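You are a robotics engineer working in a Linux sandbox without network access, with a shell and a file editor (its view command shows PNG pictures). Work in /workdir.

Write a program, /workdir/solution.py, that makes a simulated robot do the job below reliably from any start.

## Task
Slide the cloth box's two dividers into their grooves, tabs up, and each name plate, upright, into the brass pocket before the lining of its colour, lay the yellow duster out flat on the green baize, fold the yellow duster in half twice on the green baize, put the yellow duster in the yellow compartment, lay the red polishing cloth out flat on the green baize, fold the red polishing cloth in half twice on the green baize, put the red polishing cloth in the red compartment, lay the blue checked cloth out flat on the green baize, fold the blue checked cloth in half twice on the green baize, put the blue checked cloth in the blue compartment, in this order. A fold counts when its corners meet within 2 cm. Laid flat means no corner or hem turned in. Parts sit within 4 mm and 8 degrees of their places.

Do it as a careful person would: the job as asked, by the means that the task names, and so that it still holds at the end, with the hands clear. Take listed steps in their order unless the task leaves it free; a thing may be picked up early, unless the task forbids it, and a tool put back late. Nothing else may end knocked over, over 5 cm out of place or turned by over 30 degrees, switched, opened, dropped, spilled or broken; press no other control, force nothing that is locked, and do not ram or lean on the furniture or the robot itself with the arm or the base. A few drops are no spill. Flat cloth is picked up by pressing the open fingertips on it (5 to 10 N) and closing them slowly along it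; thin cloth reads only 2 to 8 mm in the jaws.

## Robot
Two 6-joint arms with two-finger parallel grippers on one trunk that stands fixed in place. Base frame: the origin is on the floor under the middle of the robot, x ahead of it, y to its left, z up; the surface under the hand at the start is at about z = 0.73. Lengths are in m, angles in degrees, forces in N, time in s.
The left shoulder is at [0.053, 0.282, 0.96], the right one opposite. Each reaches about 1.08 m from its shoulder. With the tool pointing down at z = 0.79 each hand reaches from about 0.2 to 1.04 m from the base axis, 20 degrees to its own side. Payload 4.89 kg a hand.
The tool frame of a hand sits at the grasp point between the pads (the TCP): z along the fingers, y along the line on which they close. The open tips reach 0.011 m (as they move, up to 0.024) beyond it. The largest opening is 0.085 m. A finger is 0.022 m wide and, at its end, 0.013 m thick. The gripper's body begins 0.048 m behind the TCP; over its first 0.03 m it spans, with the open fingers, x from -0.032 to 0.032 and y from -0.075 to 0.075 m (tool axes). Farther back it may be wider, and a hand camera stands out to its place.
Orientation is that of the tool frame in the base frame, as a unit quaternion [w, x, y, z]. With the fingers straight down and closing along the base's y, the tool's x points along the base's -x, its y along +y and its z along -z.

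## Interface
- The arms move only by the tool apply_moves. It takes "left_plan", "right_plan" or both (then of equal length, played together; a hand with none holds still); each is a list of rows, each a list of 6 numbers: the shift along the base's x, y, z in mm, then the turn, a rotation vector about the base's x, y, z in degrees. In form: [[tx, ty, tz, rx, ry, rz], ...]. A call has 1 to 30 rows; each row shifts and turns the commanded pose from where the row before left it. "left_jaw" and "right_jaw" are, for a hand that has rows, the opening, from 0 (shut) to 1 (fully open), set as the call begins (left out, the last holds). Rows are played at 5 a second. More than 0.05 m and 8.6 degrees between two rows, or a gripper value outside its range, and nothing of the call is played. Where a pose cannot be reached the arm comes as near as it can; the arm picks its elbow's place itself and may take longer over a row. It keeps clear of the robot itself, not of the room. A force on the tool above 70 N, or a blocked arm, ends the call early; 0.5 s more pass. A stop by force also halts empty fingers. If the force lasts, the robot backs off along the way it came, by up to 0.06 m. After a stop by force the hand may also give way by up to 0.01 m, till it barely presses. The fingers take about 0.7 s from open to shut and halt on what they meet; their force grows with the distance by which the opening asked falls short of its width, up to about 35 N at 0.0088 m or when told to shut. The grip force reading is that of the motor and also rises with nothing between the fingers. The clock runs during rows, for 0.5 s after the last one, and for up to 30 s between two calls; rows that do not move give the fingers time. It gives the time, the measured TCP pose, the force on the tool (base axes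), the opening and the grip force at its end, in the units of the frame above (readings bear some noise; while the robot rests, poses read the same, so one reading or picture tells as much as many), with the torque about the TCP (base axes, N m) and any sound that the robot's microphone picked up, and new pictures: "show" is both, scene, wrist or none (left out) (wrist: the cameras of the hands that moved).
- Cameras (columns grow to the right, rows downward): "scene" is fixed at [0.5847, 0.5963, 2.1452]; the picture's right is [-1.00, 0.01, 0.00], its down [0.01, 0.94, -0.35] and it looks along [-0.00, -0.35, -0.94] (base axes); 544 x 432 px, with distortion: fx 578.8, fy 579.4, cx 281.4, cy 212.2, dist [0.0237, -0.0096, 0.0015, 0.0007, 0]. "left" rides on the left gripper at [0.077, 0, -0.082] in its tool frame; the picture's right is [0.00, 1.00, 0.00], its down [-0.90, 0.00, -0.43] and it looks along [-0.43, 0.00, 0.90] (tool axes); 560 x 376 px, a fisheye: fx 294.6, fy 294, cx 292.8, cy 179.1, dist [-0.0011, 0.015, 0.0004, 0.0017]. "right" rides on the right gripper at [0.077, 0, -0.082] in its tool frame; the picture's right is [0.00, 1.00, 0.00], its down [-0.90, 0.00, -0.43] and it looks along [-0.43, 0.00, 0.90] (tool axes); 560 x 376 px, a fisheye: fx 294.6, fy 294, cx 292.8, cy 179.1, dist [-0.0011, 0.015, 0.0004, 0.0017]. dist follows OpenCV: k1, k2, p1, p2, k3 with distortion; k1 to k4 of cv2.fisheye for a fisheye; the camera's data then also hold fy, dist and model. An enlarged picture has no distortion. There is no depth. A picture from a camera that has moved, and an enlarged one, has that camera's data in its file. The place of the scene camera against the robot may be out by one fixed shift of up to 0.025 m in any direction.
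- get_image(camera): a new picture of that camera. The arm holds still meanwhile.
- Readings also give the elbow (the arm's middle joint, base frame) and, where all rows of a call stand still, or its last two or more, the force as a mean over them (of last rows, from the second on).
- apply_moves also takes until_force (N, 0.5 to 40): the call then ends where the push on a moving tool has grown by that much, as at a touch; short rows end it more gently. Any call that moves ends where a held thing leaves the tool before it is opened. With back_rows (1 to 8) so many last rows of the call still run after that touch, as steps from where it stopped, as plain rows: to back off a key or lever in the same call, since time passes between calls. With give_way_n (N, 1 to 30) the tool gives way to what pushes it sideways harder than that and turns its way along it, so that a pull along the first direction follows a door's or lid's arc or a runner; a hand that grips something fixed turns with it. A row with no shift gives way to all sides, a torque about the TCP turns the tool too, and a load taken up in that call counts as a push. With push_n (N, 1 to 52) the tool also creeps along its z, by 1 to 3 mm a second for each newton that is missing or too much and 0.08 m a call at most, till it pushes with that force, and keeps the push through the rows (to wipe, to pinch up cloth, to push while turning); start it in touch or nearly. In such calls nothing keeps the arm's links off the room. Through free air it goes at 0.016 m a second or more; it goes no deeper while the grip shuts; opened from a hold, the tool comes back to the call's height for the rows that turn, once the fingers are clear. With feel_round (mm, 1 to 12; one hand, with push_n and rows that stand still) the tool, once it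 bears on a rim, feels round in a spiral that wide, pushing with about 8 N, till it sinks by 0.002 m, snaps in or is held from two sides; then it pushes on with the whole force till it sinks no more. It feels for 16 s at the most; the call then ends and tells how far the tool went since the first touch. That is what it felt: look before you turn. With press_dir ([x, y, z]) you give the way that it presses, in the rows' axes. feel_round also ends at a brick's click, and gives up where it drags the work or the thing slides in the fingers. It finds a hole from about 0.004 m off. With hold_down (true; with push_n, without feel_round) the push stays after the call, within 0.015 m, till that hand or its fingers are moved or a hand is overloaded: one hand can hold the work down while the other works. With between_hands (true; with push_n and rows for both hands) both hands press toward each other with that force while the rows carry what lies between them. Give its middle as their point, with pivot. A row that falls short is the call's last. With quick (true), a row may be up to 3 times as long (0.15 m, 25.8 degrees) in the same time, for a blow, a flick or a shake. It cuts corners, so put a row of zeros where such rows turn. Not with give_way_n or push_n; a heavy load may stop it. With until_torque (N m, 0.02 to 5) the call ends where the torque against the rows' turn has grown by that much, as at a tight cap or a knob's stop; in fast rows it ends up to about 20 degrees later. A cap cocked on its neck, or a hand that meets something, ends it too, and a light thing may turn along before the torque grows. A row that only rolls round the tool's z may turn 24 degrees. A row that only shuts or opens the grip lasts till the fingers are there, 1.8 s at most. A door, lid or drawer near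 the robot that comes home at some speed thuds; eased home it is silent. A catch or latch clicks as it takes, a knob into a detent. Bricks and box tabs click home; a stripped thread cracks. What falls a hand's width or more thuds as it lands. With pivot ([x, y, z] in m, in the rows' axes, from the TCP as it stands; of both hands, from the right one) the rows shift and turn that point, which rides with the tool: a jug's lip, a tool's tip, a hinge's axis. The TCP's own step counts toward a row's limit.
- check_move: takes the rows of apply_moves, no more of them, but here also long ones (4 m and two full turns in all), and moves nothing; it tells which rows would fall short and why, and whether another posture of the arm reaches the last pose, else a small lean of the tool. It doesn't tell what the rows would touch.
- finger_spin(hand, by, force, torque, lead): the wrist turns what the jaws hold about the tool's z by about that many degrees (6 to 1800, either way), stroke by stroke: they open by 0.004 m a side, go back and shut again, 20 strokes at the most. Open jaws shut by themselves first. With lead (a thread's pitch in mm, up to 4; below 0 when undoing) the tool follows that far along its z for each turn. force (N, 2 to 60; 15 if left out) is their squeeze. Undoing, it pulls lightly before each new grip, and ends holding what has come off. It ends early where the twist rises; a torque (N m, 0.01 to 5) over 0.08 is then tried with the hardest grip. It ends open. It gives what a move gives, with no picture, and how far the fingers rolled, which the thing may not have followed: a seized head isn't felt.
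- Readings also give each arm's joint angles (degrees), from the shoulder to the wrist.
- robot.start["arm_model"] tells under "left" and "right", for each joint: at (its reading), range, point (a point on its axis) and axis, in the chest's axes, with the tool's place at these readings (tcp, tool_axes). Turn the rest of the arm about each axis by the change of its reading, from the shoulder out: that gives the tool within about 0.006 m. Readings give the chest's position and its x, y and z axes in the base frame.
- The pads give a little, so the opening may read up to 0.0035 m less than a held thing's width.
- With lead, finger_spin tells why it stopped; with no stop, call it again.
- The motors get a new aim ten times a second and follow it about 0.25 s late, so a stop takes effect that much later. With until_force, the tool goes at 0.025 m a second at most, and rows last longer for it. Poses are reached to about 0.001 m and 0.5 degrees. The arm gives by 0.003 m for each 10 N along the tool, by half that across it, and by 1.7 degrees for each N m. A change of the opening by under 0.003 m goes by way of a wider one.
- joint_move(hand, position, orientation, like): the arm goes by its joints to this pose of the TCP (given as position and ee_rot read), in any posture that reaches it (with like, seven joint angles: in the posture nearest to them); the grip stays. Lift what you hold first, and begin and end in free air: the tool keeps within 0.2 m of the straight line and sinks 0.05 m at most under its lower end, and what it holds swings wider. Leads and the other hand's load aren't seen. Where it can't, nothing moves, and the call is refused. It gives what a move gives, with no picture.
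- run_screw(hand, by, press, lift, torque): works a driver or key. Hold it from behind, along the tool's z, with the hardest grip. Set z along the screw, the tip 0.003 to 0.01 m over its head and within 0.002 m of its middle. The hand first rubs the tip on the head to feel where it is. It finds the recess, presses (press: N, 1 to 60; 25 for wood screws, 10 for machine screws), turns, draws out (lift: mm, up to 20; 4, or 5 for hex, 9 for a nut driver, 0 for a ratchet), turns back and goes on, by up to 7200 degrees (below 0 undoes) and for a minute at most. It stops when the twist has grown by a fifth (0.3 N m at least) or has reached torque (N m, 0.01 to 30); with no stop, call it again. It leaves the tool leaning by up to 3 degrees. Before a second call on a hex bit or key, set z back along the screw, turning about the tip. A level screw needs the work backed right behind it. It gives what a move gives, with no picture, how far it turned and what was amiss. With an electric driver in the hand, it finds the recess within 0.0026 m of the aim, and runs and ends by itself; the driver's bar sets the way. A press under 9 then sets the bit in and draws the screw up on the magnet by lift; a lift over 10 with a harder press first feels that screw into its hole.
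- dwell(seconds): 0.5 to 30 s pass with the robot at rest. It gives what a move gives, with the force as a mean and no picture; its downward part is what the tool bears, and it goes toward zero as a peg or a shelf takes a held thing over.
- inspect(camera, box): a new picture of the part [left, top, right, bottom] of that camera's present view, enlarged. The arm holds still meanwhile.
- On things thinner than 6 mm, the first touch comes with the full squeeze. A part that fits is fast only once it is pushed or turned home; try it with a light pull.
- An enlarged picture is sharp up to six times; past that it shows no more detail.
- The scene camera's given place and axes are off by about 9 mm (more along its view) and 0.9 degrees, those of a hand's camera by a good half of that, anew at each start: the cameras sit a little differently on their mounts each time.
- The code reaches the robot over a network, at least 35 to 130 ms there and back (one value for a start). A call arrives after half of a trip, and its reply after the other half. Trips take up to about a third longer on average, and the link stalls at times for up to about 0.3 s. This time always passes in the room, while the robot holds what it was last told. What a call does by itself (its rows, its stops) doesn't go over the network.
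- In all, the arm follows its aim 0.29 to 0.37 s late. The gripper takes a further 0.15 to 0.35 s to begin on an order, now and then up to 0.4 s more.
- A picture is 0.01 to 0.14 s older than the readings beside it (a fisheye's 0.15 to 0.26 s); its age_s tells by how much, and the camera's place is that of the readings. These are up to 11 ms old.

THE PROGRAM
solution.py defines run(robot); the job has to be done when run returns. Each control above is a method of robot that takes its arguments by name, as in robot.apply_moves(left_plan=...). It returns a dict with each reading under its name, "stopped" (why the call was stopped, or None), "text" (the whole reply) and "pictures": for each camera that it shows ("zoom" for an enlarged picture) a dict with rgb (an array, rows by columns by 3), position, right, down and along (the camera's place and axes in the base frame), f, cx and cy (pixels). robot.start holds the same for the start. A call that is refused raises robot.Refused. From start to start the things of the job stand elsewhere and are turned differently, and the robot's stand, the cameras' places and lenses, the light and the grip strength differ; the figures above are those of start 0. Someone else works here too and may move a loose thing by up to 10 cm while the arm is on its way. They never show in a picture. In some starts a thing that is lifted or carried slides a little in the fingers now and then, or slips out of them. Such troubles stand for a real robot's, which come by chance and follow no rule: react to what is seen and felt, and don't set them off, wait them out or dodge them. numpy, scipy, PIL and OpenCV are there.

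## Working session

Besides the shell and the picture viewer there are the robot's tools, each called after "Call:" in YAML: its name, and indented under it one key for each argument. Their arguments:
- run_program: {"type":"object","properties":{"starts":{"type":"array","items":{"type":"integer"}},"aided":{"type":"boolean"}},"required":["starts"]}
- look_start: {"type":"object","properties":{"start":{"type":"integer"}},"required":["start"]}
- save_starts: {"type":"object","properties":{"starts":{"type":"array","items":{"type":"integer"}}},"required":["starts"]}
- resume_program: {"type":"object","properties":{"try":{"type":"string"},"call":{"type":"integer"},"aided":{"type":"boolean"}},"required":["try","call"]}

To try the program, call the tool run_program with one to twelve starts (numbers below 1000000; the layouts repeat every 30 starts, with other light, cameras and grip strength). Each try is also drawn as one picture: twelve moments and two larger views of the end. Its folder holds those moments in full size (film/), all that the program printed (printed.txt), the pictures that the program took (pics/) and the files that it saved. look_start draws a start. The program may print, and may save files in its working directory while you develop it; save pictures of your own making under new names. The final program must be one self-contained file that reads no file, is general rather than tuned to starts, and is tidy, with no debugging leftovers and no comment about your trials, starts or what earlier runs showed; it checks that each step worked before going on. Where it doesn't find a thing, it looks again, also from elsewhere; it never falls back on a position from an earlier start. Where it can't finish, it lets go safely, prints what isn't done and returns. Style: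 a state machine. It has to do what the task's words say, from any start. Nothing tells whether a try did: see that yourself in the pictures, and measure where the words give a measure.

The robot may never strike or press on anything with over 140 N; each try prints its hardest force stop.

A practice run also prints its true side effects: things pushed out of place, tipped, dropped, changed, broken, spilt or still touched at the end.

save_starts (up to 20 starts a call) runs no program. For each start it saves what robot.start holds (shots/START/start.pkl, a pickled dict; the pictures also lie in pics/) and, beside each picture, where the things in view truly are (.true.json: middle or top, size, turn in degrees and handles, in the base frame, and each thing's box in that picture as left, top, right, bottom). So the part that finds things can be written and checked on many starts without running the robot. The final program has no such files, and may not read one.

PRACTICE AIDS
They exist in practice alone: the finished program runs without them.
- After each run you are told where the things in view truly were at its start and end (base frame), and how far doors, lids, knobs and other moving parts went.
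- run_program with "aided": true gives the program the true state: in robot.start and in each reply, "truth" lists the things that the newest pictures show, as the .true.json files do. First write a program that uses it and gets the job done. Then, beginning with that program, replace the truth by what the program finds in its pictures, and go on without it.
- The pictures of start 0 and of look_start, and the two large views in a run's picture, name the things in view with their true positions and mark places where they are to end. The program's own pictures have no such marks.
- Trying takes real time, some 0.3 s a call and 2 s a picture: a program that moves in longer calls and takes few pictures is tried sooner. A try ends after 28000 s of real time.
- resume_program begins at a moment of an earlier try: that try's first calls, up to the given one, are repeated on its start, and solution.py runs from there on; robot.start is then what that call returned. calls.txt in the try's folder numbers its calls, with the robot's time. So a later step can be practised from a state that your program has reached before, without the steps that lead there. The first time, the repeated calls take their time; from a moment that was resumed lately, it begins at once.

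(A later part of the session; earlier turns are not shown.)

```bash
cd /workdir && cat src/b_robot.py src/c_table.py
```

```text
# ---------------------------------------------------------------- the arms

WIDEST = 0.085
CAMERA = np.array([0.077, 0.0, -0.082])
HAND_BALLS = np.array([[0, 0.03, 0.005, 0.02], [0, -0.03, 0.005, 0.02], [0, 0.04, -0.04, 0.027],
                       [0, -0.04, -0.04, 0.027], [0, 0.03, -0.075, 0.036], [0, -0.03, -0.075, 0.036],
                       [0.082, 0, -0.092, 0.028], [-0.045, 0, -0.11, 0.024], [0, 0, -0.115, 0.045],
                       [0, 0, -0.16, 0.046], [0, 0, -0.2, 0.05], [0, 0, -0.26, 0.05]])
CHAIN = np.vstack([np.linspace(a, b, n) for a, b, n in zip(np.eye(4), np.eye(4)[1:], (4, 5, 11))])


def tip_reach(opening):
    """How far the fingertips stand beyond the TCP at this opening."""
    return np.sqrt(0.057 ** 2 - (opening / 2 - 0.005) ** 2) - 0.0325


@lru_cache(maxsize=64)
def hand_points(opening):
    """Points on the outside of the fingers, the gripper's body and the camera, in the tool's frame."""
    tip, half = tip_reach(opening), opening / 2
    profile = np.array([[half, tip], [half + 0.013, tip], [half + 0.015, tip - 0.033],
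                        [half + 0.036, tip - 0.052], [0.066 + 0.1 * opening, -0.075]])
    line = np.vstack([np.linspace(a, b, n, endpoint=False) for a, b, n in zip(profile, profile[1:], (2, 4, 3, 6))])
    fingers = [(x * (1 + 12 * (tip - z)), side * y, z) for x in (-0.011, 0, 0.011) for side in (-1, 1) for y, z in line]
    palm = product((-0.036, 0, 0.036), (-0.024, -0.008, 0.008, 0.024), (-0.049,))
    camera = product((0.055, 0.07, 0.085, 0.104), (-0.024, -0.008, 0.008, 0.024), (-0.07,))
    return np.array([*fingers, *palm, *camera])


def tips_at(point, r, opening):
    """The pose that has the middle of the fingertips over point, and their lowest edge at its height."""
    lowest = 0.011 * abs(r[2, 0]) + (opening / 2 + 0.013) * abs(r[2, 1])
    return Pose(np.asarray(point) - tip_reach(opening) * r[:, 2] + lowest * UP, r)


def swing_and_twist(r):
    """Split tool axes into a lean (rotation vector, degrees) and a yaw before it."""
    axis = cross(-UP, r[:, 2])
    lean = unit(axis) * degrees(atan2(hypot(*axis), -r[2, 2]))
    return lean, heading(-(turn(-lean) @ r)[:, 0])


class Arm:
    """What one arm can reach, worked out from the robot's own model of it."""

    def __init__(self, model, chest):
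        points = np.array(model["point"]) + chest
        pitch = np.array(model["axis"][1])
        tcp = np.array(model["tcp"]) + chest

        def in_plane(v):
            return np.linalg.norm(v - pitch * (v @ pitch))

        self.base = points[0]
        self.offset = (points[5] - points[0]) @ pitch
        self.upper, self.fore = in_plane(points[3] - points[1]), in_plane(points[4] - points[3])
        self.crank = in_plane(points[6] - points[5] - np.array(model["axis"][6])
                              * ((points[6] - points[5]) @ model["axis"][6]))
        self.hand_length = abs((tcp - points[5]) @ model["axis"][6])

    def wrist(self, pose):
        return pose.p - self.hand_length * pose.r[:, 2]

    def heading(self, pose):
        out = (self.wrist(pose) - self.base)[:2]
        return heading(out) - degrees(np.arcsin(self.offset / max(hypot(*out), abs(self.offset))))

    def links(self, pose):
        """The axis of the arm's bending joints, that of the wrist's middle one, and the forearm's end."""
        pitch = at(across(toward(self.heading(pose))), 0)
        crank = unit(cross(pose.r[:, 2], pitch))
        return pitch, crank, self.wrist(pose) - self.crank * crank - self.offset * pitch

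    def slack(self, pose):
        """Room left before a joint's end, in metres; below zero the pose is out of reach."""
        pitch, crank, end = self.links(pose)
        length = np.linalg.norm(end - self.base)
        roll = np.degrees(np.arccos(np.clip(-pose.r[:, 0] @ crank, -1, 1)))
        return min(self.upper + self.fore - 0.012 - length, length - 0.17, (168 - roll) / 500,
                   (0.9 - abs(pose.r[:, 2] @ pitch)) / 4)

    def balls(self, pose):
        """Balls (x, y, z, radius) that fill the hand and the forearm."""
        pitch, crank, end = self.links(pose)
        length = np.linalg.norm(end - self.base)
        along = (end - self.base) / length
        run = (length ** 2 + self.upper ** 2 - self.fore ** 2) / (2 * length)
        elbow = self.base + run * along + np.sqrt(max(self.upper ** 2 - run ** 2, 0)) * cross(along, pitch)
        joints = [self.wrist(pose), end + self.offset * pitch, end, elbow]
        chain = CHAIN @ joints
        return np.vstack([np.column_stack([pose(HAND_BALLS[:, :3]), HAND_BALLS[:, 3]]),
                          np.column_stack([chain, np.full(len(chain), 0.055)])])

    def yaw(self, pose):
        """The tool's yaw, counted so that equal steps of it do not cross the wrist's stop."""
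        ahead = self.heading(pose)
        return ahead + wrap(swing_and_twist(pose.r)[1] - ahead)

    def between(self, a, b, steps):
        """Poses from a to b, both included, in equal steps."""
        ends = [np.r_[pose.p, swing_and_twist(pose.r)[0], self.yaw(pose)] for pose in (a, b)]
        return [Pose(n[:3], turn(n[3:6]) @ pointing(n[6])) for n in np.linspace(*ends, steps + 1)]


class Body:
    """The robot: moves by poses, and takes pictures with corrected cameras."""

    def __init__(self, robot):
        self.robot = robot
        self.readings = robot.start
        chest = np.array(robot.start["chest position"])
        self.arms = {hand: Arm(robot.start["arm_model"][hand], chest) for hand in HANDS}
        self.mounts = {camera: np.zeros(6) for camera in HANDS + ("scene",)}
        self.obstacles = {}
        self.wall = np.inf

    def pose(self, hand):
        w, x, y, z = self.readings[hand + "_ee_rot"]
        return Pose(self.readings[hand + "_position"], Rotation.from_quat([x, y, z, w]).as_matrix())

    def opening(self, hand):
        return self.readings[hand + "_opening"]

    def is_at(self, hand, pose, distance=0.015, angle=5.0):
        here = self.pose(hand)
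        return np.linalg.norm(here.p - pose.p) < distance and np.linalg.norm(turn_between(here.r, pose.r)) < angle

    def force(self, hand):
        return np.array(self.readings.get(hand + "_mean force", self.readings[hand + "_contact_force"]))

    def reaches(self, hand, pose):
        """Whether an arm can take this pose and stay off the wall behind the table."""
        arm = self.arms[hand]
        if arm.slack(pose) <= 0:
            return False
        return pose.p[0] < self.wall - 0.25 or np.max(arm.balls(pose) @ [1, 0, 0, 1]) < self.wall

    def passable(self, paths):
        """Whether the robot itself finds these paths in reach, from where its hands are."""
        rows = self.rows_along(paths, 0.5, 60.0)
        try:
            reply = self.robot.check_move(**{hand + "_plan": np.array(r[:30]).tolist() for hand, r in rows.items()})
        except self.robot.Refused:
            return False
        dbg("check", reply["text"][:150])  #DBG
        return "every row is in reach" in reply["text"]

    def clearance(self, poses):
        """The gap between the two arms at these poses."""
        a, b = (self.arms[hand].balls(poses[hand]) for hand in HANDS)
        return np.min(np.linalg.norm(a[:, None, :3] - b[:, :3], axis=2) - a[:, None, 3] - b[:, 3])

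    def room(self, pose, opening, without=()):
        """The gap between a hand at this pose and the nearest obstacle; these are lists of (pose, half size)."""
        points, gap = pose(hand_points(opening)), np.inf
        for name, blocks in self.obstacles.items():
            for place, half in blocks if name not in without else ():
                if np.max(np.abs((pose.p - place.p) @ place.r) - half) < 0.14:
                    out = np.abs((points - place.p) @ place.r) - half
                    gap = min(gap, np.min(np.linalg.norm(np.maximum(out, 0), axis=1) + np.minimum(out.max(axis=1), 0)))
        return gap

    def outward(self, hand, point):
        return heading(np.asarray(point)[:2] - self.arms[hand].base[:2])

    def play(self, rows, jaws=None, **options):
        """Play rows for one hand or both; tells whether they ran to their end."""
        count = max(len(r) for r in rows.values())
        rows = {hand: list(r) + [np.zeros(6)] * (count - len(r)) for hand, r in rows.items()}
        orders = {hand + "_jaw": float(np.clip(width / WIDEST, 0, 1)) for hand, width in (jaws or {}).items()}
        for first in range(0, count, 30):
            plans = {hand + "_plan": [[float(v) for v in row] for row in r[first:first + 30]]
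                     for hand, r in rows.items()}
            self.readings = self.robot.apply_moves(**plans, **orders, **options)
            orders = {}
            dbg_call(self, plans, jaws, options)  #DBG
            if self.readings["stopped"]:
                return False
        return True

    def rows_along(self, paths, step, swing):
        """Rows that lead each hand through its poses, the hands keeping step with each other."""
        rows = {hand: [] for hand in paths}
        last = {hand: self.pose(hand) for hand in paths}
        for goals in zip(*paths.values()):
            goals = dict(zip(paths, goals))
            count = 1
            for hand, goal in goals.items():
                marks = self.arms[hand].between(last[hand], goal, 4)
                angle = 4.1 * max(np.linalg.norm(turn_between(a.r, b.r)) for a, b in zip(marks, marks[1:]))
                count = max(count, np.linalg.norm(goal.p - last[hand].p) / step, angle / swing)
            count = int(np.ceil(count))
            for hand, goal in goals.items():
                marks = self.arms[hand].between(last[hand], goal, count)
                rows[hand] += [np.r_[(b.p - a.p) * 1000, turn_between(a.r, b.r)] for a, b in zip(marks, marks[1:])]
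            last = goals
        return rows

    def follow(self, paths, step=0.045, swing=8.0, jaws=None, rest=0, **options):
        """Lead hands through lists of poses; tells whether no stop came in between."""
        rows = self.rows_along(paths, step, swing)
        dbg_goal(self, paths)  #DBG
        for hand in rows:
            rows[hand] += [np.zeros(6)] * rest
        return self.play(rows, jaws, **options)

    def travel(self, paths, **how):
        """Follow paths through free air, and make sure that the hands arrive."""
        done = self.follow(paths, **how)
        for hand, path in paths.items():
            if not (done and self.is_at(hand, path[-1])):
                raise Trouble(f"the {hand} hand did not get where it was sent")

    def hurry(self, paths, **how):
        """Travel briskly, for empty hands well above the table."""
        self.travel(paths, step=0.08, swing=17.0, quick=True, **how)

    def settle(self, goals):
        """Take out what is left between the hands and their goals."""
        for _ in range(2):
            if all(self.is_at(hand, goal, 0.0005, 0.25) for hand, goal in goals.items()):
                break
            self.follow({hand: [goal] for hand, goal in goals.items()})

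    def shift(self, shifts, step=0.045, jaws=None, **options):
        """Shift hands from their commanded places."""
        count = max(1, int(np.ceil(max(np.linalg.norm(s) for s in shifts.values()) / step)))
        return self.play({hand: [np.r_[np.asarray(s) * 1000 / count, 0, 0, 0]] * count
                          for hand, s in shifts.items()}, jaws, **options)

    def stay(self, hands, rows=1, jaw=None, **options):
        jaws = None if jaw is None else {hand: jaw for hand in hands}
        return self.play({hand: [np.zeros(6)] * rows for hand in hands}, jaws, **options)

    def press(self, hands):
        """Bear down with the fingertips on what lies just under them."""
        for _ in range(6):
            if all(self.force(hand)[2] > 3 for hand in hands):
                break
            self.stay(hands, 2, push_n=7)

    def pinch(self, hands):
        """Press the open fingertips down on cloth, and close them along it."""
        self.press(hands)
        self.stay(hands, 2, jaw=0, push_n=7)

    def sweep(self, ways, first, last):
        """Pressing down, go from one opening to another with one finger at rest; ways point to the other finger."""
        count = int(np.ceil(abs(last - first) / 0.012))
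        for opening in np.linspace(first, last, count + 1)[1:]:
            rows = {hand: [np.r_[way * 500 * (last - first) / count, 0, 0, 0, 0], np.zeros(6)] for hand, way in ways.items()}
            self.play(rows, {hand: opening for hand in ways}, push_n=7)

    def holds_cloth(self, hand):
        return self.opening(hand) > 0.0006

    def look(self, camera, box=None):
        if box is None:
            reply = self.robot.get_image(camera=camera)
            _S["truth"] = reply.get("truth"); note_truth(reply)  #DBG
            picture = reply["pictures"][camera]
        else:
            picture = self.robot.inspect(camera=camera, box=[int(v) for v in box])["pictures"]["zoom"]
        grip = (self.pose(camera), self.opening(camera)) if camera in HANDS else None
        dbg_view(camera, picture, self.mounts[camera], grip)  #DBG
        return View(camera, picture, self.mounts[camera], grip)

    def zoom(self, hand, points, margin=0.015):
        """An enlarged view of these points and a margin round them."""
        view = self.look(hand)
        pixels = view.project(np.asarray(points)[:, None] + margin * np.vstack([np.eye(3), -np.eye(3)])).reshape(-1, 2)
        low = np.clip(pixels.min(0), 0, view.size - 20)
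        return self.look(hand, [*low, *np.clip(pixels.max(0), low + 19, view.size - 1)])

    def viewpoint(self, hand, target, distance, yaw=0.0, off_axis=15.0, lean=0.0, azimuth=None):
        """A pose from which the hand's camera sees target, off_axis degrees from the fingers' way."""
        sight = turn([0, -off_axis, 0]) @ UP
        away = self.outward(hand, target)
        for more in range(0, 61, 3):
            r = pointing(yaw, lean, yaw if azimuth is None else azimuth)
            r = turn(at(-across(toward(away)), 0) * more) @ r
            pose = Pose(np.asarray(target) - r @ (distance * sight + CAMERA), r)
            if self.reaches(hand, pose):
                return pose
        raise Trouble(f"the {hand} hand cannot get a view of that place")

    def stance(self, hand, point, yaw=0.0, lean=0.0, azimuth=0.0):
        """A pose with the TCP at point, leaned away from the shoulder no more than it takes."""
        away = at(-across(toward(self.outward(hand, point))), 0)
        for more in range(0, 76, 3):
            pose = Pose(point, turn(away * more) @ pointing(yaw, lean, azimuth))
            if self.reaches(hand, pose):
                return pose
        raise Trouble(f"the {hand} hand cannot reach that place")
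# ---------------------------------------------------------------- the table

BAIZE_HALF = (0.1525, 0.175)
TABLE_HALF_WIDTH = 0.52
TABLE_DEPTH = 0.54
NOMINAL_LEVEL = 0.73


def green_middle(views):
    """The middle of the baize as these views show it, or None."""
    plan = Plan((0.1, -1.0), (1.2, 1.0), NOMINAL_LEVEL, 0.004)
    green = sum(coloured(view.colours(plan.points), "green") for view in views) > 0
    rows, columns = np.nonzero(biggest_patch(morph(green, cv2.MORPH_OPEN, 5)))
    if len(rows) * plan.cell ** 2 < 0.04:
        return None
    low = plan.place([np.percentile(columns, 0.5), np.percentile(rows, 0.5)])
    high = plan.place([np.percentile(columns, 99.5), np.percentile(rows, 99.5)])
    if np.any(np.abs(high - low - 2 * np.array(BAIZE_HALF)) > 0.06):
        return None
    return (low + high) / 2


def calibrate(views, middle, level, level_sigma):
    """Fit the baize's place and the hand cameras' mounts to the baize's edges."""
    def mount(numbers, hand):
        return numbers[4:10] if hand == "left" else numbers[10:16]

    for view in views:
        view.pose = view.given
    fit = fit_edges(views, [Edge(a, b, between("green", "pale")) for a, b in sides(rectangle(*BAIZE_HALF))],
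                    lambda numbers: Pose.flat(*numbers[:4] + (*middle, level, 0)),
                    [0.03, 0.03, level_sigma, 3] + [4, 4, 4, 0.5, 0.5, 0.5] * 2, [0.03, 0.01, 0.003, 0.001],
                    lambda numbers, view: view.given.nudged(mount(numbers, view.camera)))
    dbg("calibration", fit.numbers, fit.found)  #DBG
    if np.sort(fit.found)[1] < 60:
        raise Trouble("too little of the baize's edge was seen")
    return fit.place, {hand: mount(fit.numbers, hand) for hand in HANDS}


class Table:
    """Where the baize and the table are, and the places where idle hands wait."""

    def __init__(self, body):
        self.body = body
        self.middle = self.level = self.near = None

    def at(self, x, y, height=0.0):
        """A point given from the middle of the baize."""
        return np.array([self.middle[0] + x, self.middle[1] + y, self.level + height])

    def waiting_pose(self, hand):
        spot = self.at(-0.08, 0.44 * SIDE[hand], 0.25)
        spot[:2] = self.body.arms[hand].base[:2] + unit(spot[:2] - self.body.arms[hand].base[:2]) * np.clip(
            np.linalg.norm(spot[:2] - self.body.arms[hand].base[:2]), 0.4, 0.75)
        return self.body.stance(hand, spot)

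    def send(self, goals, jaws=None, rest=0):
        """Bring empty hands to these poses over the top of things; None sends a hand to wait."""
        body = self.body
        goals = {hand: goal or self.waiting_pose(hand) for hand, goal in goals.items()}
        goals = {hand: goal for hand, goal in goals.items() if hand in (jaws or ()) or not body.is_at(hand, goal)}
        if not goals:
            return
        paths = {}
        for hand, goal in goals.items():
            here = body.pose(hand)
            paths[hand] = [self.raised(hand, here), self.raised(hand, goal), goal]
        keep = [k for k in range(2) if any(
            np.linalg.norm(path[k].p - (path[2] if k else body.pose(hand)).p) > 0.005 for hand, path in paths.items())]
        paths = {hand: [path[k] for k in keep + [2]] for hand, path in paths.items()}
        if len(paths) == 1 or body.passable(paths):
            body.hurry(paths, jaws=jaws, rest=rest)
            return
        for hand in sorted(paths, key=lambda hand: not body.passable({hand: paths[hand]})):
            body.hurry({hand: paths[hand]}, jaws={hand: jaws[hand]} if hand in (jaws or ()) else None, rest=rest)

    def raised(self, hand, pose):
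        return Pose(at(pose.p, max(pose.p[2], self.level + 0.125)), pose.r)

    def find_baize(self):
        body = self.body
        views = [View(camera, picture) for camera, picture in body.robot.start["pictures"].items()]
        middle = green_middle(views)
        for sideways in (0.12, 0.12, -0.2):
            if middle is not None:
                break
            body.shift({hand: [0, sideways * SIDE[hand], 0] for hand in HANDS})
            views += [body.look(camera) for camera in HANDS + ("scene",)]
            middle = green_middle(views[-3:])
            middle = green_middle(views) if middle is None else middle
        if middle is None:
            raise Trouble("the green baize was not found")
        self.middle, self.level = middle, NOMINAL_LEVEL

    def survey(self):
        """Find the baize, calibrate both hand cameras on it, and feel the table's height."""
        body = self.body
        self.find_baize()
        views = []
        for hand in HANDS:
            goals = {OTHER[hand]: None}
            for yaw, distance, lean in ((70, 0.30, 0), (0, 0.27, 14), (-70, 0.30, 0), (0, 0.37, 0)):
                goals[hand] = body.viewpoint(hand, self.at(0, 0), distance, yaw * SIDE[hand], 17, lean)
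                if len(goals) == 2:
                    self.send({OTHER[hand]: None})
                self.send({hand: goals[hand]}, rest=2)
                views.append(body.look(hand))
                goals = {}
        baize, _ = calibrate(views, self.middle, self.level, 0.02)
        self.middle, self.level = baize.p[:2], baize.p[2]
        hand = "right" if body.reaches("right", Pose(self.at(0, -0.1, 0.1), pointing())) else "left"
        self.level = self.feel_level(hand)
        baize, mounts = calibrate(views, self.middle, self.level, 1e-6)
        self.middle = baize.p[:2]
        body.mounts.update(mounts)
        self.near = self.find_near_edge(views)
        body.wall = self.near + TABLE_DEPTH - 0.01
        dbg("table", self.middle, self.level, self.near)  #DBG
        return views

    def feel_level(self, hand):
        body = self.body
        spot = Pose(self.at(0, 0.1 * SIDE[hand], 0.125), pointing())
        self.send({OTHER[hand]: None, hand: spot}, jaws={hand: 0.02})
        body.travel({hand: [Pose(at(spot.p, self.level + tip_reach(0.02) + 0.012), spot.r)]}, step=0.03)
        if body.shift({hand: -0.024 * UP}, step=0.003, until_force=3):
            raise Trouble("the table was not felt where it was seen")
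        body.stay([hand], 3)
        level = body.pose(hand).p[2] - tip_reach(0.02)
        dbg("touch", level, body.force(hand))  #DBG
        body.shift({hand: 0.1 * UP}, jaws={hand: WIDEST})
        return level

    def find_near_edge(self, views):
        edge = Edge(at((0, 0.17), 0), at((0, -0.17), 0), lambda a, b: coloured(a, "pale") & (a.sum(-1) > 1.1 * b.sum(-1)))
        guess = Pose(self.at(-BAIZE_HALF[0] - 0.017, 0))
        return fit_edges(views, [edge], lambda numbers: guess.shifted([numbers[0], 0, 0]), [0.01], [0.008, 0.002]).place.p[0]

    @property
    def bounds(self):
        """Two opposite corners of the table top."""
        return (np.array([self.near, self.middle[1] - TABLE_HALF_WIDTH]),
                np.array([self.near + TABLE_DEPTH, self.middle[1] + TABLE_HALF_WIDTH]))

    def overview(self, ahead=0.11):
        """Four views that cover the table between them."""
        views = []
        for sideways in (0.16, 0.4):
            self.send({hand: self.body.viewpoint(hand, self.at(ahead, sideways * SIDE[hand]), 0.45, 0, 13)
                       for hand in HANDS}, jaws={hand: WIDEST for hand in HANDS}, rest=2)
            views += [self.body.look(hand) for hand in HANDS]
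        return views

    def nearest_hand(self, point):
        return min(HANDS, key=lambda hand: np.linalg.norm(self.body.arms[hand].base[:2] - point[:2]))

    def close_views(self, point, distance, apart, hand=None):
        """Two views of a point, from either side of it."""
        body, hand = self.body, hand or self.nearest_hand(point)
        views = []
        for side in sorted((-1, 1), key=lambda side: side * (point[1] - body.pose(hand).p[1])):
            pose = body.viewpoint(hand, point + [0, side * apart / 2, 0], distance, 0, 13)
            self.send({OTHER[hand]: None, hand: pose}, jaws={hand: WIDEST}, rest=2)
            views.append(body.look(hand))
        return views

    def free(self, plan, views):
        """The cells of a plan that no obstacle stands on."""
        mask = np.ones(plan.shape, bool)
        for blocks in self.body.obstacles.values():
            for place, half in blocks:
                mask &= ~plan.region(place(rectangle(*half[:2] + 0.002)))
        return mask
```

```bash
cd /workdir && cat src/d_things.py exp/e18.py exp/common.py
```

```text
# ---------------------------------------------------------------- the box, the blocks and the parts

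COLOURS = ("yellow", "red", "blue")
LININGS = {"red": -0.176, "yellow": 0.0, "blue": 0.176}
RIM = 0.05
FLOOR = 0.006


def solid(x, y, half_x, half_y, height):
    return Pose([x, y, height / 2]), np.array([half_x, half_y, height / 2])


def ring(half_x, half_y, z, middle=(0.0, 0.0), spacing=0.02):
    """Points round a rectangle."""
    return np.vstack([np.linspace(a, b, int(np.linalg.norm(b - a) / spacing) + 1, endpoint=False)
                      for a, b in sides(rectangle(half_x, half_y, z, middle))])


def any_of(*colours):
    return lambda rgb: np.any([coloured(rgb, colour) for colour in colours], axis=0)


class Holder:
    """A loose thing that stands on the table and holds parts."""

    name, marks, edges, solids = "", (), (), ()
    least_share = 0.4

    def __init__(self, body, table):
        self.body, self.table = body, table
        self.place = None
        self.parts = {}

    def put(self, place):
        self.place = place
        self.body.obstacles[self.name] = [(place * pose, half) for pose, half in self.solids]
        for part, seat in self.parts.items():
            self.body.obstacles[part.name] = [(place * seat * pose, half) for pose, half in part.solids]

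    def fit(self, views, start=None, reaches=(0.008, 0.003, 0.001)):
        """Refine its place from these views; tells whether they show it there."""
        start = start or self.place
        fit = fit_edges(views, self.edges, lambda n: start.nudged([n[0], n[1], 0, 0, 0, n[2]]), [6, 6, 3], reaches)
        ways = np.array([unit(edge.b - edge.a) for edge in self.edges])
        good = min(fit.found @ np.abs(ways[:, :2])) > 20 and fit.found.sum() > self.least_share * fit.expected.sum()
        dbg("fit", self.name, good, fit.numbers, fit.found.sum(), fit.expected.sum(), fit.place.p, fit.place.yaw, off_truth(self.name, fit.place))  #DBG
        if good:
            self.put(fit.place)
        return good

    def spot(self, views):
        """Search the table for it in these views; tells whether it was found."""
        low, high = self.table.bounds
        place, share = search(views, self.marks, low + 0.03, high - 0.03, self.table.level)
        dbg("search", self.name, share, place.p, place.yaw, off_truth(self.name, place))  #DBG
        return share > 0.6 and self.fit(views, place)

    def locate(self, hand=None):
        """Look at it from near; if it is not there, search the table and look again."""
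        for ahead in (0.11, 0.0, 0.2, None):
            if self.place:
                views = self.table.close_views(self.place.p + 0.02 * UP, *self.viewing, hand)
                if self.fit(views) or self.spot(views):
                    return views
            if ahead is not None:
                self.spot(self.table.overview(ahead))
        raise Trouble(f"the {self.name} was not found")


class Box(Holder):
    """The cloth box: x runs from its red to its blue end, and the pockets are on its -y side."""

    name = "cloth box"
    viewing = (0.26, 0.2)
    least_share = 0.2
    marks = [(any_of(colour), ring(0.064, 0.068, FLOOR, (x, 0), 0.03)) for colour, x in LININGS.items()] + [
        (any_of("pale", *COLOURS), np.vstack([ring(0.04, 0.04, FLOOR, (x, 0), 0.06) for x in LININGS.values()])),
        (any_of("mahogany"), ring(0.265, 0.0915, RIM, spacing=0.04))]
    edges = [Edge(a, b, between("pale", colour)) for colour, x in LININGS.items()
             for a, b in sides(rectangle(0.0535, 0.0573, FLOOR, (x, 0)))]
    solids = [solid(0, 0, 0.269, 0.0955, FLOOR)] + [
        *(solid(0, y, 0.269, 0.004, RIM) for y in (-0.0915, 0.0915)),
        *(solid(x, 0, 0.004, 0.0955, RIM) for x in (-0.265, 0.265)),
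        *(solid(x, -0.1025, 0.0435, 0.007, 0.026) for x in LININGS.values())]
    grooves = [Pose.flat(x, 0, FLOOR, 90) for x in (-0.088, 0.088)]
    pockets = {colour: Pose([x, -0.1025, 0.004]) for colour, x in LININGS.items()}


class Block(Holder):
    """An oak block with slots along its x, in which parts stand at first."""

    viewing = (0.22, 0.12)

    def __init__(self, body, table, name, half, slots):
        super().__init__(body, table)
        self.name, self.slots = name, slots
        self.marks = [(any_of("oak"), ring(*np.array(half) - 0.006, 0.02)),
                      (lambda rgb: ~coloured(rgb, "oak"), ring(*np.array(half) + 0.01, 0.015))]
        self.edges = silhouette(*half, 0, 0.02, "oak")
        self.solids = [solid(0, 0, *half, 0.02)]


class PlateBlock(Block):
    def __init__(self, body, table):
        super().__init__(body, table, "plate block", (0.045, 0.07), [Pose([0, y, 0.004]) for y in (-0.048, 0, 0.048)])

    def stock(self, views, parts):
        """Work out in which slots these plates stand."""
        def share(part, slot):
            points = (self.place * slot)([(x, 0, z) for x in np.linspace(-0.03, 0.03, 13) for z in (0.055, 0.058, 0.061)])
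            return np.mean([coloured(view.colours(points), part.colour) for view in views])

        shares = {part: [share(part, slot) for slot in self.slots] for part in parts}
        dbg("stock", {p.name: np.round(v, 2) for p, v in shares.items()})  #DBG
        self.parts = {part: self.slots[np.argmax(found)] for part, found in shares.items() if max(found) > 0.4}
        self.put(self.place)


class SlottedBlock(Block):
    def __init__(self, body, table):
        super().__init__(body, table, "slotted block", (0.1, 0.04), [Pose([0, y, 0.005]) for y in (-0.022, 0.022)])

    def stock(self, views, parts):
        self.parts = self.parts or dict(zip(parts, self.slots))
        self.put(self.place)


class Part:
    """A flat part; its origin is the middle of its foot, x runs along it and y through it."""

    def __init__(self, name, colour, length, thickness, heights, tab, entry):
        """heights are those of its ends and of its middle, tab is the length of its top, and entry the depth of its seat."""
        self.name, self.colour, self.entry = name, colour, entry
        self.length, self.thickness, self.height = length, thickness, heights[1]
        self.edges = silhouette(length / 2, thickness / 2, 0, heights[0], colour)
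        self.solids = [solid(0, 0, length / 2, thickness / 2, heights[0]), solid(0, 0, tab / 2, thickness / 2, heights[1])]
        self.corners = np.vstack([rectangle(length / 2, thickness / 2, z) for z in (0, self.height)])


def divider(name):
    return Part(name, "oak", 0.174, 0.006, (0.044, 0.066), 0.07, RIM - FLOOR)


def plate(colour):
    return Part(colour + " name plate", colour, 0.07, 0.004, (0.064, 0.064), 0.07, 0.022)


# ---------------------------------------------------------------- fitting a part

HALF_TURN = Pose.flat(0, 0, 0, 180)
CARRY = 0.095

Grasp = namedtuple("Grasp", "hand tool width seat")


class Fitter:
    """Takes one part from where it stands, and slides it into its seat in the box."""

    def __init__(self, body, table, box, part):
        self.body, self.table, self.box, self.part = body, table, box, part
        self.hand = self.tool = self.width = self.seat = None

    def holds(self):
        """Ways to hold the part by its top, as (cost, the tool's pose in the part's frame, width), the best first."""
        part, found = self.part, []
        for yaw, lean, depth in product((0, 180, 90, -90), range(-48, 49, 6), (0.032, 0.024, 0.015)):
            width = part.length if yaw % 180 else part.thickness
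            r = pointing(yaw, lean, yaw)
            if width < WIDEST - 0.01:
                tips = at(r[:2, 2] * depth * 0.4, part.height - depth)
                found.append((abs(lean) + 40 * bool(yaw % 180) - 500 * depth, tips_at(tips, r, width), width))
        return sorted(found, key=lambda entry: entry[0])

    def gape(self, width):
        return min(width + 0.018, WIDEST)

    def fits_at(self, hand, place, tool, width):
        """Whether a hand can hold the part at a place and over it, and open there."""
        pose = place * tool
        return (all(self.body.reaches(hand, pose.shifted(lift * UP)) for lift in (0, CARRY))
                and min(self.body.room(pose, opening, [self.part.name]) for opening in (width, self.gape(width))) > 0.0025)

    def choose(self, place, seats):
        """The least awkward grasp that serves both where the part stands and in one of these seats."""
        options = []
        for hand, seat in product(HANDS, [seat * flip for seat in seats for flip in (Pose([0, 0, 0]), HALF_TURN)]):
            arm = self.body.arms[hand]
            for cost, tool, width in self.holds():
                if len(options) and cost > min(options)[0]:
                    break
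                if all(self.fits_at(hand, where, tool, width) for where in (self.box.place * seat, place)):
                    ends = [where * tool for where in (place, self.box.place * seat)]
                    cost += sum(abs(arm.yaw(pose) - arm.heading(pose)) / 15 + 2 * hypot(*pose.p - arm.base) for pose in ends)
                    if self.showing(hand, tool):
                        options.append((cost, len(options), Grasp(hand, tool, width, seat)))
        if not options:
            raise Trouble(f"no hand can take the {self.part.name} to its place")
        dbg("grasp", min(options)[0], min(options)[2].hand, min(options)[2].width, swing_and_twist((place * min(options)[2].tool).r), min(options)[2].tool.p)  #DBG
        return min(options)[2]

    def showing(self, hand, tool):
        """Poses of both hands in which one holds the part low over the baize, and the other looks at it."""
        other, side = OTHER[hand], SIDE[OTHER[hand]]
        for aside, yaw in product((0.05, -0.02, -0.09), (0, 25, -25)):
            place = Pose.flat(*self.table.at(0, aside * side, 0.045), yaw - swing_and_twist(tool.r)[1])
            r = pointing(0, 25, -90 * side)
            eye = place([0, 0, 0.03]) + [-0.08, 0.23 * side, 0.16]
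            poses = {hand: place * tool, other: Pose(eye - r @ CAMERA, r)}
            if all(self.body.reaches(*entry) for entry in poses.items()) and self.body.clearance(poses) > 0.015:
                return poses
        return None

    def still_held(self):
        if abs(self.body.opening(self.hand) - self.width + 0.001) > 0.003:
            raise Trouble(f"the {self.part.name} is not in the hand")

    def take(self, place, grasp):
        body = self.body
        self.hand, self.tool, self.width, self.seat = grasp
        hand, pose = self.hand, place * self.tool
        self.table.send({OTHER[hand]: None, hand: pose.shifted(0.05 * UP)}, jaws={hand: self.gape(self.width)}, rest=2)
        spy("over", hand)  #DBG
        if not body.follow({hand: [pose]}, step=0.005, until_force=5):
            raise Trouble(f"the hand met something on its way down to the {self.part.name}")
        body.stay([hand], 1, jaw=0)
        self.still_held()
        body.shift({hand: 0.025 * UP}, step=0.008)
        body.travel({hand: [pose.shifted(CARRY * UP)]}, step=0.03)

    def gauge(self):
        """Show the part to the other hand's camera, to learn how it sits in the fingers."""
        body, hand, other = self.body, self.hand, OTHER[self.hand]
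        poses = self.showing(hand, self.tool)
        body.travel({hand: [poses[hand].shifted((CARRY - 0.045) * UP), poses[hand]]}, step=0.04)
        self.table.send({other: poses[other]}, rest=2)
        self.still_held()
        held, inside = body.pose(hand), self.tool.inverse()
        view = body.zoom(other, (held * inside)(self.part.corners), 0.025)
        fit = fit_edges([view], self.part.edges, lambda n: held.nudged(n) * inside, [5, 0.1, 5, 0.1, 5, 0.1], (0.016, 0.005, 0.0015))
        dbg("gauge", fit.numbers, fit.found[fit.expected > 0], fit.expected[fit.expected > 0], off_truth(self.part.name, fit.place))  #DBG
        dbg_shot("gauge")  #DBG
        if fit.found.sum() < 0.4 * fit.expected.sum():
            raise Trouble(f"the {self.part.name} was not made out in the hand")
        self.tool = fit.place.inverse() * held

    def over_seat(self, lift, six=np.zeros(6)):
        return (self.box.place * self.seat).shifted(lift * UP).nudged(six) * self.tool

    def insert(self):
        body, hand, part = self.body, self.hand, self.part
        self.table.send({OTHER[hand]: None})
        body.travel({hand: [body.pose(hand).shifted((CARRY - 0.045) * UP), self.over_seat(CARRY)]}, step=0.04, rest=2)
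        if not self.box.fit([body.look(hand)]):
            raise Trouble("the box is not where it was")
        dbg_shot("hover")  #DBG
        self.still_held()
        body.travel({hand: [self.over_seat(part.entry + 0.02), self.over_seat(part.entry + 0.005)]}, step=0.02, rest=2)
        body.settle({hand: self.over_seat(part.entry + 0.005)})
        spy("mouth", hand)  #DBG
        body.shift({hand: -(part.entry + 0.009) * UP}, step=0.004, until_force=6)
        body.stay([hand], 2)
        short = body.pose(hand).p[2] - self.over_seat(0).p[2]
        dbg("inserted", part.name, short, body.force(hand), body.pose(hand).p - self.over_seat(0).p)  #DBG
        self.still_held()
        return short < 0.003

    def release(self):
        self.body.stay([self.hand], 1, jaw=self.gape(self.width))
        self.body.shift({self.hand: 0.06 * UP}, step=0.02)
        self.box.parts[self.part] = self.seat
        self.box.put(self.box.place)
def run(robot):
    body,table=setup(robot); S=start_number()
    box,sb,pb=Box(body,table),SlottedBlock(body,table),PlateBlock(body,table)
    views=table.overview()
    for th in (box,sb,pb): th.spot(views)
    box.locate()
    D=[divider('divider 1'),divider('divider 2')]; P=[plate(c) for c in COLOURS]
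    def watcher(name,h):
        if name=='mouth':
            v=body.look(h); dbg_image(name,v.rgb)
    _S['spy']=watcher
    for k,part in enumerate(D+P):
        b,left=(sb,D[k:]) if k<2 else (pb,P[k-2:])
        try:
            b.stock(b.locate(),left); dbg_shot('block')
            f=Fitter(body,table,box,part); place=b.place*b.parts[part]
            g=f.choose(place,[box.grooves[k]] if k<2 else [box.pockets[part.colour]])
            f.take(place,g); del b.parts[part]
            for n in range(3):
                f.gauge()
                if f.insert():
                    f.release(); dbg('SEATED',part.name,n); break
                dbg_image('blocked',body.look(f.hand).rgb)
                body.shift({f.hand:0.04*UP},step=0.01)
            else:
                dbg('FAILED to seat'); body.travel({f.hand:[(place.shifted(CARRY*UP))*f.tool,place.shifted(0.02*UP)*f.tool]}); body.shift({f.hand:-0.02*UP},step=0.004,until_force=5); body.stay([f.hand],1,jaw=0.03); body.shift({f.hand:0.06*UP})
        except Trouble as e:
            dbg('TROUBLE',part.name,e); dbg_image('trouble',body.look('scene').rgb)
            body.stay(HANDS,1,jaw=0.085); body.shift({h:0.05*UP for h in HANDS})
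    for v in box.locate(): dbg_image('end',v.rgb)
    dbg('END',_S['T'])
import pickle, os
def setup(robot):
    if 'arm_model' not in robot.start or 'left_position' not in robot.start:
        st=pickle.load(open(f'/workdir/shots/{start_number()}/start.pkl','rb'))
        r=robot.apply_moves(left_plan=[[0]*6])
        r['arm_model']=st['arm_model']; r['chest position']=st['chest position']; robot.start=r
    body=Body(robot); table=Table(body)
    f=f'/workdir/dev/cal/{start_number()}.pkl'
    if os.path.exists(f):
        m,table.middle,table.level,table.near=pickle.load(open(f,'rb')); body.mounts.update(m); body.wall=table.near+TABLE_DEPTH-0.01
    else:
        table.survey(); dbg_save(f,(body.mounts,table.middle,table.level,table.near))
    return body,table
def scene(body,table,half=0.3):
    v=View('scene',pickle.load(open(f'/workdir/shots/{start_number()}/start.pkl','rb'))['pictures']['scene'])
    c=v.project(table.at(0,0,0.03)); r=half*v.focal[0]/np.linalg.norm(v.pose.p-table.at(0,0))
    return body.look('scene',[max(c[0]-r*1.25,0),max(c[1]-r,0),min(c[0]+r*1.25,543),min(c[1]+r,431)])
def plan_image(view,table,name,marks=(),half=(0.2,0.26),centre=None):
    c=table.middle if centre is None else centre[:2]
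    plan=Plan(c-half,c+half,table.level+0.002,0.001)
    im=np.ascontiguousarray(view.colours(plan.points))
    for m in marks: cv2.circle(im,tuple(int(x) for x in plan.pixel(m)),5,(255,0,255),1)
    dbg_image(name,im[::-1,::-1])
def outline(view,table,colour,centre=None,half=(0.2,0.26)):
    c=table.middle if centre is None else centre[:2]
    plan=Plan(c-half,c+half,table.level+0.002,0.001)
    m=biggest_patch(morph(morph(coloured(view.colours(plan.points),colour),cv2.MORPH_CLOSE,7),cv2.MORPH_OPEN,3))
    cs,_=cv2.findContours(m.astype(np.uint8),cv2.RETR_EXTERNAL,cv2.CHAIN_APPROX_NONE)
    return plan.place(max(cs,key=len)[:,0]),m.sum()*1e-6
def pinch(body,table,poses,width=0.04,high=0.05):
    hands=list(poses)
    table.send({h:Pose(at(p.p,table.level+0.125),p.r) for h,p in poses.items()},jaws={h:width for h in hands})
    body.travel({h:[Pose(at(p.p,table.level+high),p.r)] for h,p in poses.items()},step=0.03)
    for h in hands:
        body.shift({h:-(high-0.015)*UP},step=0.005,until_force=4)
    body.stay(hands,2,push_n=7)
    body.stay(hands,2,jaw=0,push_n=7)

def tail(o,r=0.03):
    k=np.argmin(o[:,0]); n=len(o)
    def walk(s):
        j=k
        while np.linalg.norm(o[j%n]-o[k])<r: j+=s
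        return unit(o[j%n]-o[k])
    a,b=walk(1),walk(-1)
    dbg('tail',o[k],np.degrees(np.arccos(a@b)))
    return o[k],unit(a+b)
def grip_pose(body,hand,p,d,z):
    best=None
    for off in (90,-90):
        yaw=wrap(heading(d)+off)
        c=abs(wrap(yaw-body.outward(hand,p)))+0.5*abs(wrap(-135*SIDE[hand]+off-body.outward(hand,p)))
        if best is None or c<best[0]: best=(c,yaw,off)
    return body.stance(hand,at(p,z),best[1]),best[2]
def lay_two(body,table,off,name,final=False,start=0.17,inw=135):
    x0=table.near-table.middle[0]-0.06
    def P(h,x,d,z): return Pose(table.at(x,SIDE[h]*d/2,z),pointing(wrap(-inw*SIDE[h]+off[h])))
    up={h:Pose(at(body.pose(h).p,table.level+0.30),body.pose(h).r) for h in HANDS}
    mid=(up['left'].p+up['right'].p)/2
    up={h:Pose(mid+unit(up[h].p-mid)*0.10,up[h].r) for h in HANDS}
    body.travel({h:[up[h],P(h,x0,0.2,0.33)] for h in HANDS},step=0.035)
    body.shift({h:[0,0.075*SIDE[h],0] for h in HANDS},step=0.005,until_force=3)
    body.stay(HANDS,2)
    d=body.pose('left').p[1]-body.pose('right').p[1]; dbg('taut',d,body.force('left'),body.force('right'))
    d-=0.006
    scene(body,table)
    body.travel({h:[P(h,x0,d,0.11),P(h,x0+0.06,d,0.06)] for h in HANDS},step=0.04)
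    body.travel({h:[P(h,0.08,d,0.05),P(h,0.115,d,0.032)] for h in HANDS},step=0.03)
    return d
def top_view(body,table,h,name):
    table.send({h:body.viewpoint(h,table.at(-0.0,0.0),0.39,0,13,10,-90*SIDE[h])},rest=2,jaws={h:WIDEST})
    v=body.look(h); plan_image(v,table,name); return v

def own(body,h):
    return body.look(h,[293-75,179-25,293+75,179+125])
def watch(body,table,h,p,az,dist=0.2,lean=55):
    """hand h looks at p from the side, pointing toward az"""
    pose=body.viewpoint(h,p,dist,az,12,lean,az)
    table.send({h:pose},rest=2,jaws={h:WIDEST})
def zoom_at(body,h,p,half=0.06):
    v=View(h,body.robot.start['pictures'][h]) if False else None
    pose=body.pose(h); R=pose.r
    cam=Pose(pose(CAMERA),R@np.array([[0,1,0],[-0.9,0,-0.43],[-0.43,0,0.9]]).T)
    c=cam.inverse()(p); r=np.hypot(c[0],c[1]); a=np.arctan2(r,c[2]); px=c[:2]/r*a*294+[290,182]
    w=half/np.linalg.norm(c)*294
    return body.look(h,[max(px[0]-w*1.4,0),max(px[1]-w,0),min(px[0]+w*1.4,559),min(px[1]+w,375)])
def take_tail(body,table,h,colour,off,name,w=0.045,inset=0.026):
    for k in range(3):
        v=top_view(body,table,h,name); o,area=outline(v,table,colour)
        tip,d=tail(o)
        pose,off[h]=grip_pose(body,h,tip+inset*d,d,table.level+0.025)
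        pinch(body,table,{h:pose},w)
        body.shift({h:0.06*UP},step=0.02); own(body,h)
        dbg('grip',body.opening(h))
        if body.opening(h)>0.0006: return
def heap(body,table,h,colour,c):
    table.send({OTHER[h]:None,h:body.viewpoint(h,at(c,table.level),0.33,0,14)},rest=2,jaws={h:WIDEST})
    v=body.look(h); o,area=outline(v,table,colour,c,(0.17,0.14)); m=o.mean(0)
    k=np.argmax(np.linalg.norm(o-m,axis=1)); d=unit(m-o[k]); p=o[k]+0.025*d
    yaw=wrap(heading(d)+90,180)
    pinch(body,table,{h:Pose(at(p,0),pointing(yaw))},0.045)
    r=body.pose(h).r; y=0.09*SIDE[h]
    x0=table.near-table.middle[0]-0.06
    body.travel({h:[body.stance(h,at(p,table.level+0.40),yaw),Pose(table.at(x0,y,0.40),pointing(0))]})
    body.travel({h:[Pose(table.at(x0,y,0.12),pointing(0)),Pose(table.at(x0+0.06,y,0.06),pointing(0)),Pose(table.at(0.13,y,0.08),pointing(0)),Pose(table.at(0.15,y+0.03*SIDE[h],0.20),pointing(0))]},step=0.04)
def corner_at(o,k,r=0.03):
    n=len(o); out=[]
    for s in (1,-1):
        j=k
        while np.linalg.norm(o[j%n]-o[k])<r: j+=s
        u=unit(o[j%n]-o[k])
        while abs(j-k)<n//2:
            j+=s; pts=o[np.arange(k,j,s)%n]-o[k]; w=unit(pts[-1])
            if np.abs(pts@across(w)).max()>0.005: break
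            u=w; L=np.linalg.norm(pts[-1])
        out.append((u,np.linalg.norm(o[j%n]-o[k])))
    return out
def heap(body,table,h,colour,c):
    table.send({OTHER[h]:None,h:body.viewpoint(h,at(c,table.level),0.33,0,14)},rest=2,jaws={h:WIDEST})
    v=body.look(h); o,area=outline(v,table,colour,c,(0.17,0.14)); m=o.mean(0)
    k=np.argmax(np.linalg.norm(o-m,axis=1)); d=unit(m-o[k]); p=o[k]+0.018*d
    yaw=wrap(heading(d)+90,180); off=round(wrap(yaw-heading(d)))
    plan_image(v,table,'heap',[p],(0.17,0.14),c)
    pinch(body,table,{h:Pose(at(p,0),pointing(yaw))},0.045)
    s=SIDE[h]; x0=table.near-table.middle[0]-0.05; R=pointing(0)
    body.travel({h:[body.stance(h,at(p,table.level+0.38),yaw),Pose(table.at(x0,-0.08*s,0.38),R)]})
    body.travel({h:[Pose(table.at(x0,-0.1*s,0.12),R),Pose(table.at(x0+0.06,-0.08*s,0.06),R),Pose(table.at(0.11,0.2*s,0.06),R)]},step=0.045)
    return off
def take(body,table,h,colour,off,name,hem=False,w=0.045,inset=0.02):
    for k in range(3):
        v=top_view(body,table,h,name); o,area=outline(v,table,colour)
        k=np.argmax(np.linalg.norm(o-body.pose(OTHER[h]).p[:2],axis=1)) if hem else np.argmin(o[:,0])
        (u1,l1),(u2,l2)=sorted(corner_at(o,k),key=lambda e:-e[1]); d=unit(u1+u2); p=o[k]+inset*d
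        dbg('tail',o[k],np.degrees(np.arccos(u1@u2)),l1,l2,'dist',np.linalg.norm(o[k]-body.pose(OTHER[h]).p[:2]))
        if hem:
            d=unit(u2-u1*(u1@u2)); p=o[k]+u1*min(0.085,l1-0.025)+0.012*d
        plan_image(v,table,name+'m',[p]); 
        pose,off[h]=grip_pose(body,h,p,d,table.level+0.025)
        pinch(body,table,{h:pose},w)
        body.shift({h:0.06*UP},step=0.03); own(body,h)
        dbg('grip',body.opening(h))
        if body.opening(h)>0.0006: return
def lay_two(body,table,off,d0,z_end=0.032,x_end=0.10):
    x0=table.near-table.middle[0]-0.05
    def P(h,x,d,z): return Pose(table.at(x,SIDE[h]*d/2,z),pointing(wrap(-135*SIDE[h]+off[h])))
    mid=(body.pose('left').p+body.pose('right').p)/2
    up={h:Pose(at(mid+unit(at(body.pose(h).p-mid,0))*0.10,table.level+0.27),body.pose(h).r) for h in HANDS}
    body.travel({h:[up[h],P(h,x0,0.2,0.30)] for h in HANDS},step=0.045)
    body.shift({h:[0,0.075*SIDE[h],0] for h in HANDS},step=0.005,until_force=2)
    d=body.pose('left').p[1]-body.pose('right').p[1]; dbg('taut',d,body.force('left'),body.force('right'))
    d-=0.008
    body.travel({h:[P(h,x0,d,0.13),P(h,x0+0.06,d,0.07),P(h,x_end,d,z_end)] for h in HANDS},step=0.04)
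    return d
def top_view(body,table,h,name):
    table.send({h:body.viewpoint(h,table.at(-0.015,0.0),0.39,0,13,8,-90*SIDE[h])},rest=2,jaws={h:WIDEST})
    v=body.look(h); return v
def square(v,table,colour,name):
    o,area=outline(v,table,colour)
    box=cv2.boxPoints(cv2.minAreaRect((o*1000).astype(np.float32)))/1000
    c=box.mean(0); box=np.array(sorted(box,key=lambda p:heading(p-c)))  # near-right, far-right, far-left, near-left
    dbg(name,'area',area,'sides',[round(np.linalg.norm(a-b),4) for a,b in sides(box)],'gaps',[round(np.linalg.norm(o-b,axis=1).min(),4) for b in box],'centre',c-table.middle)
    plan_image(v,table,name,box)
    return box
```

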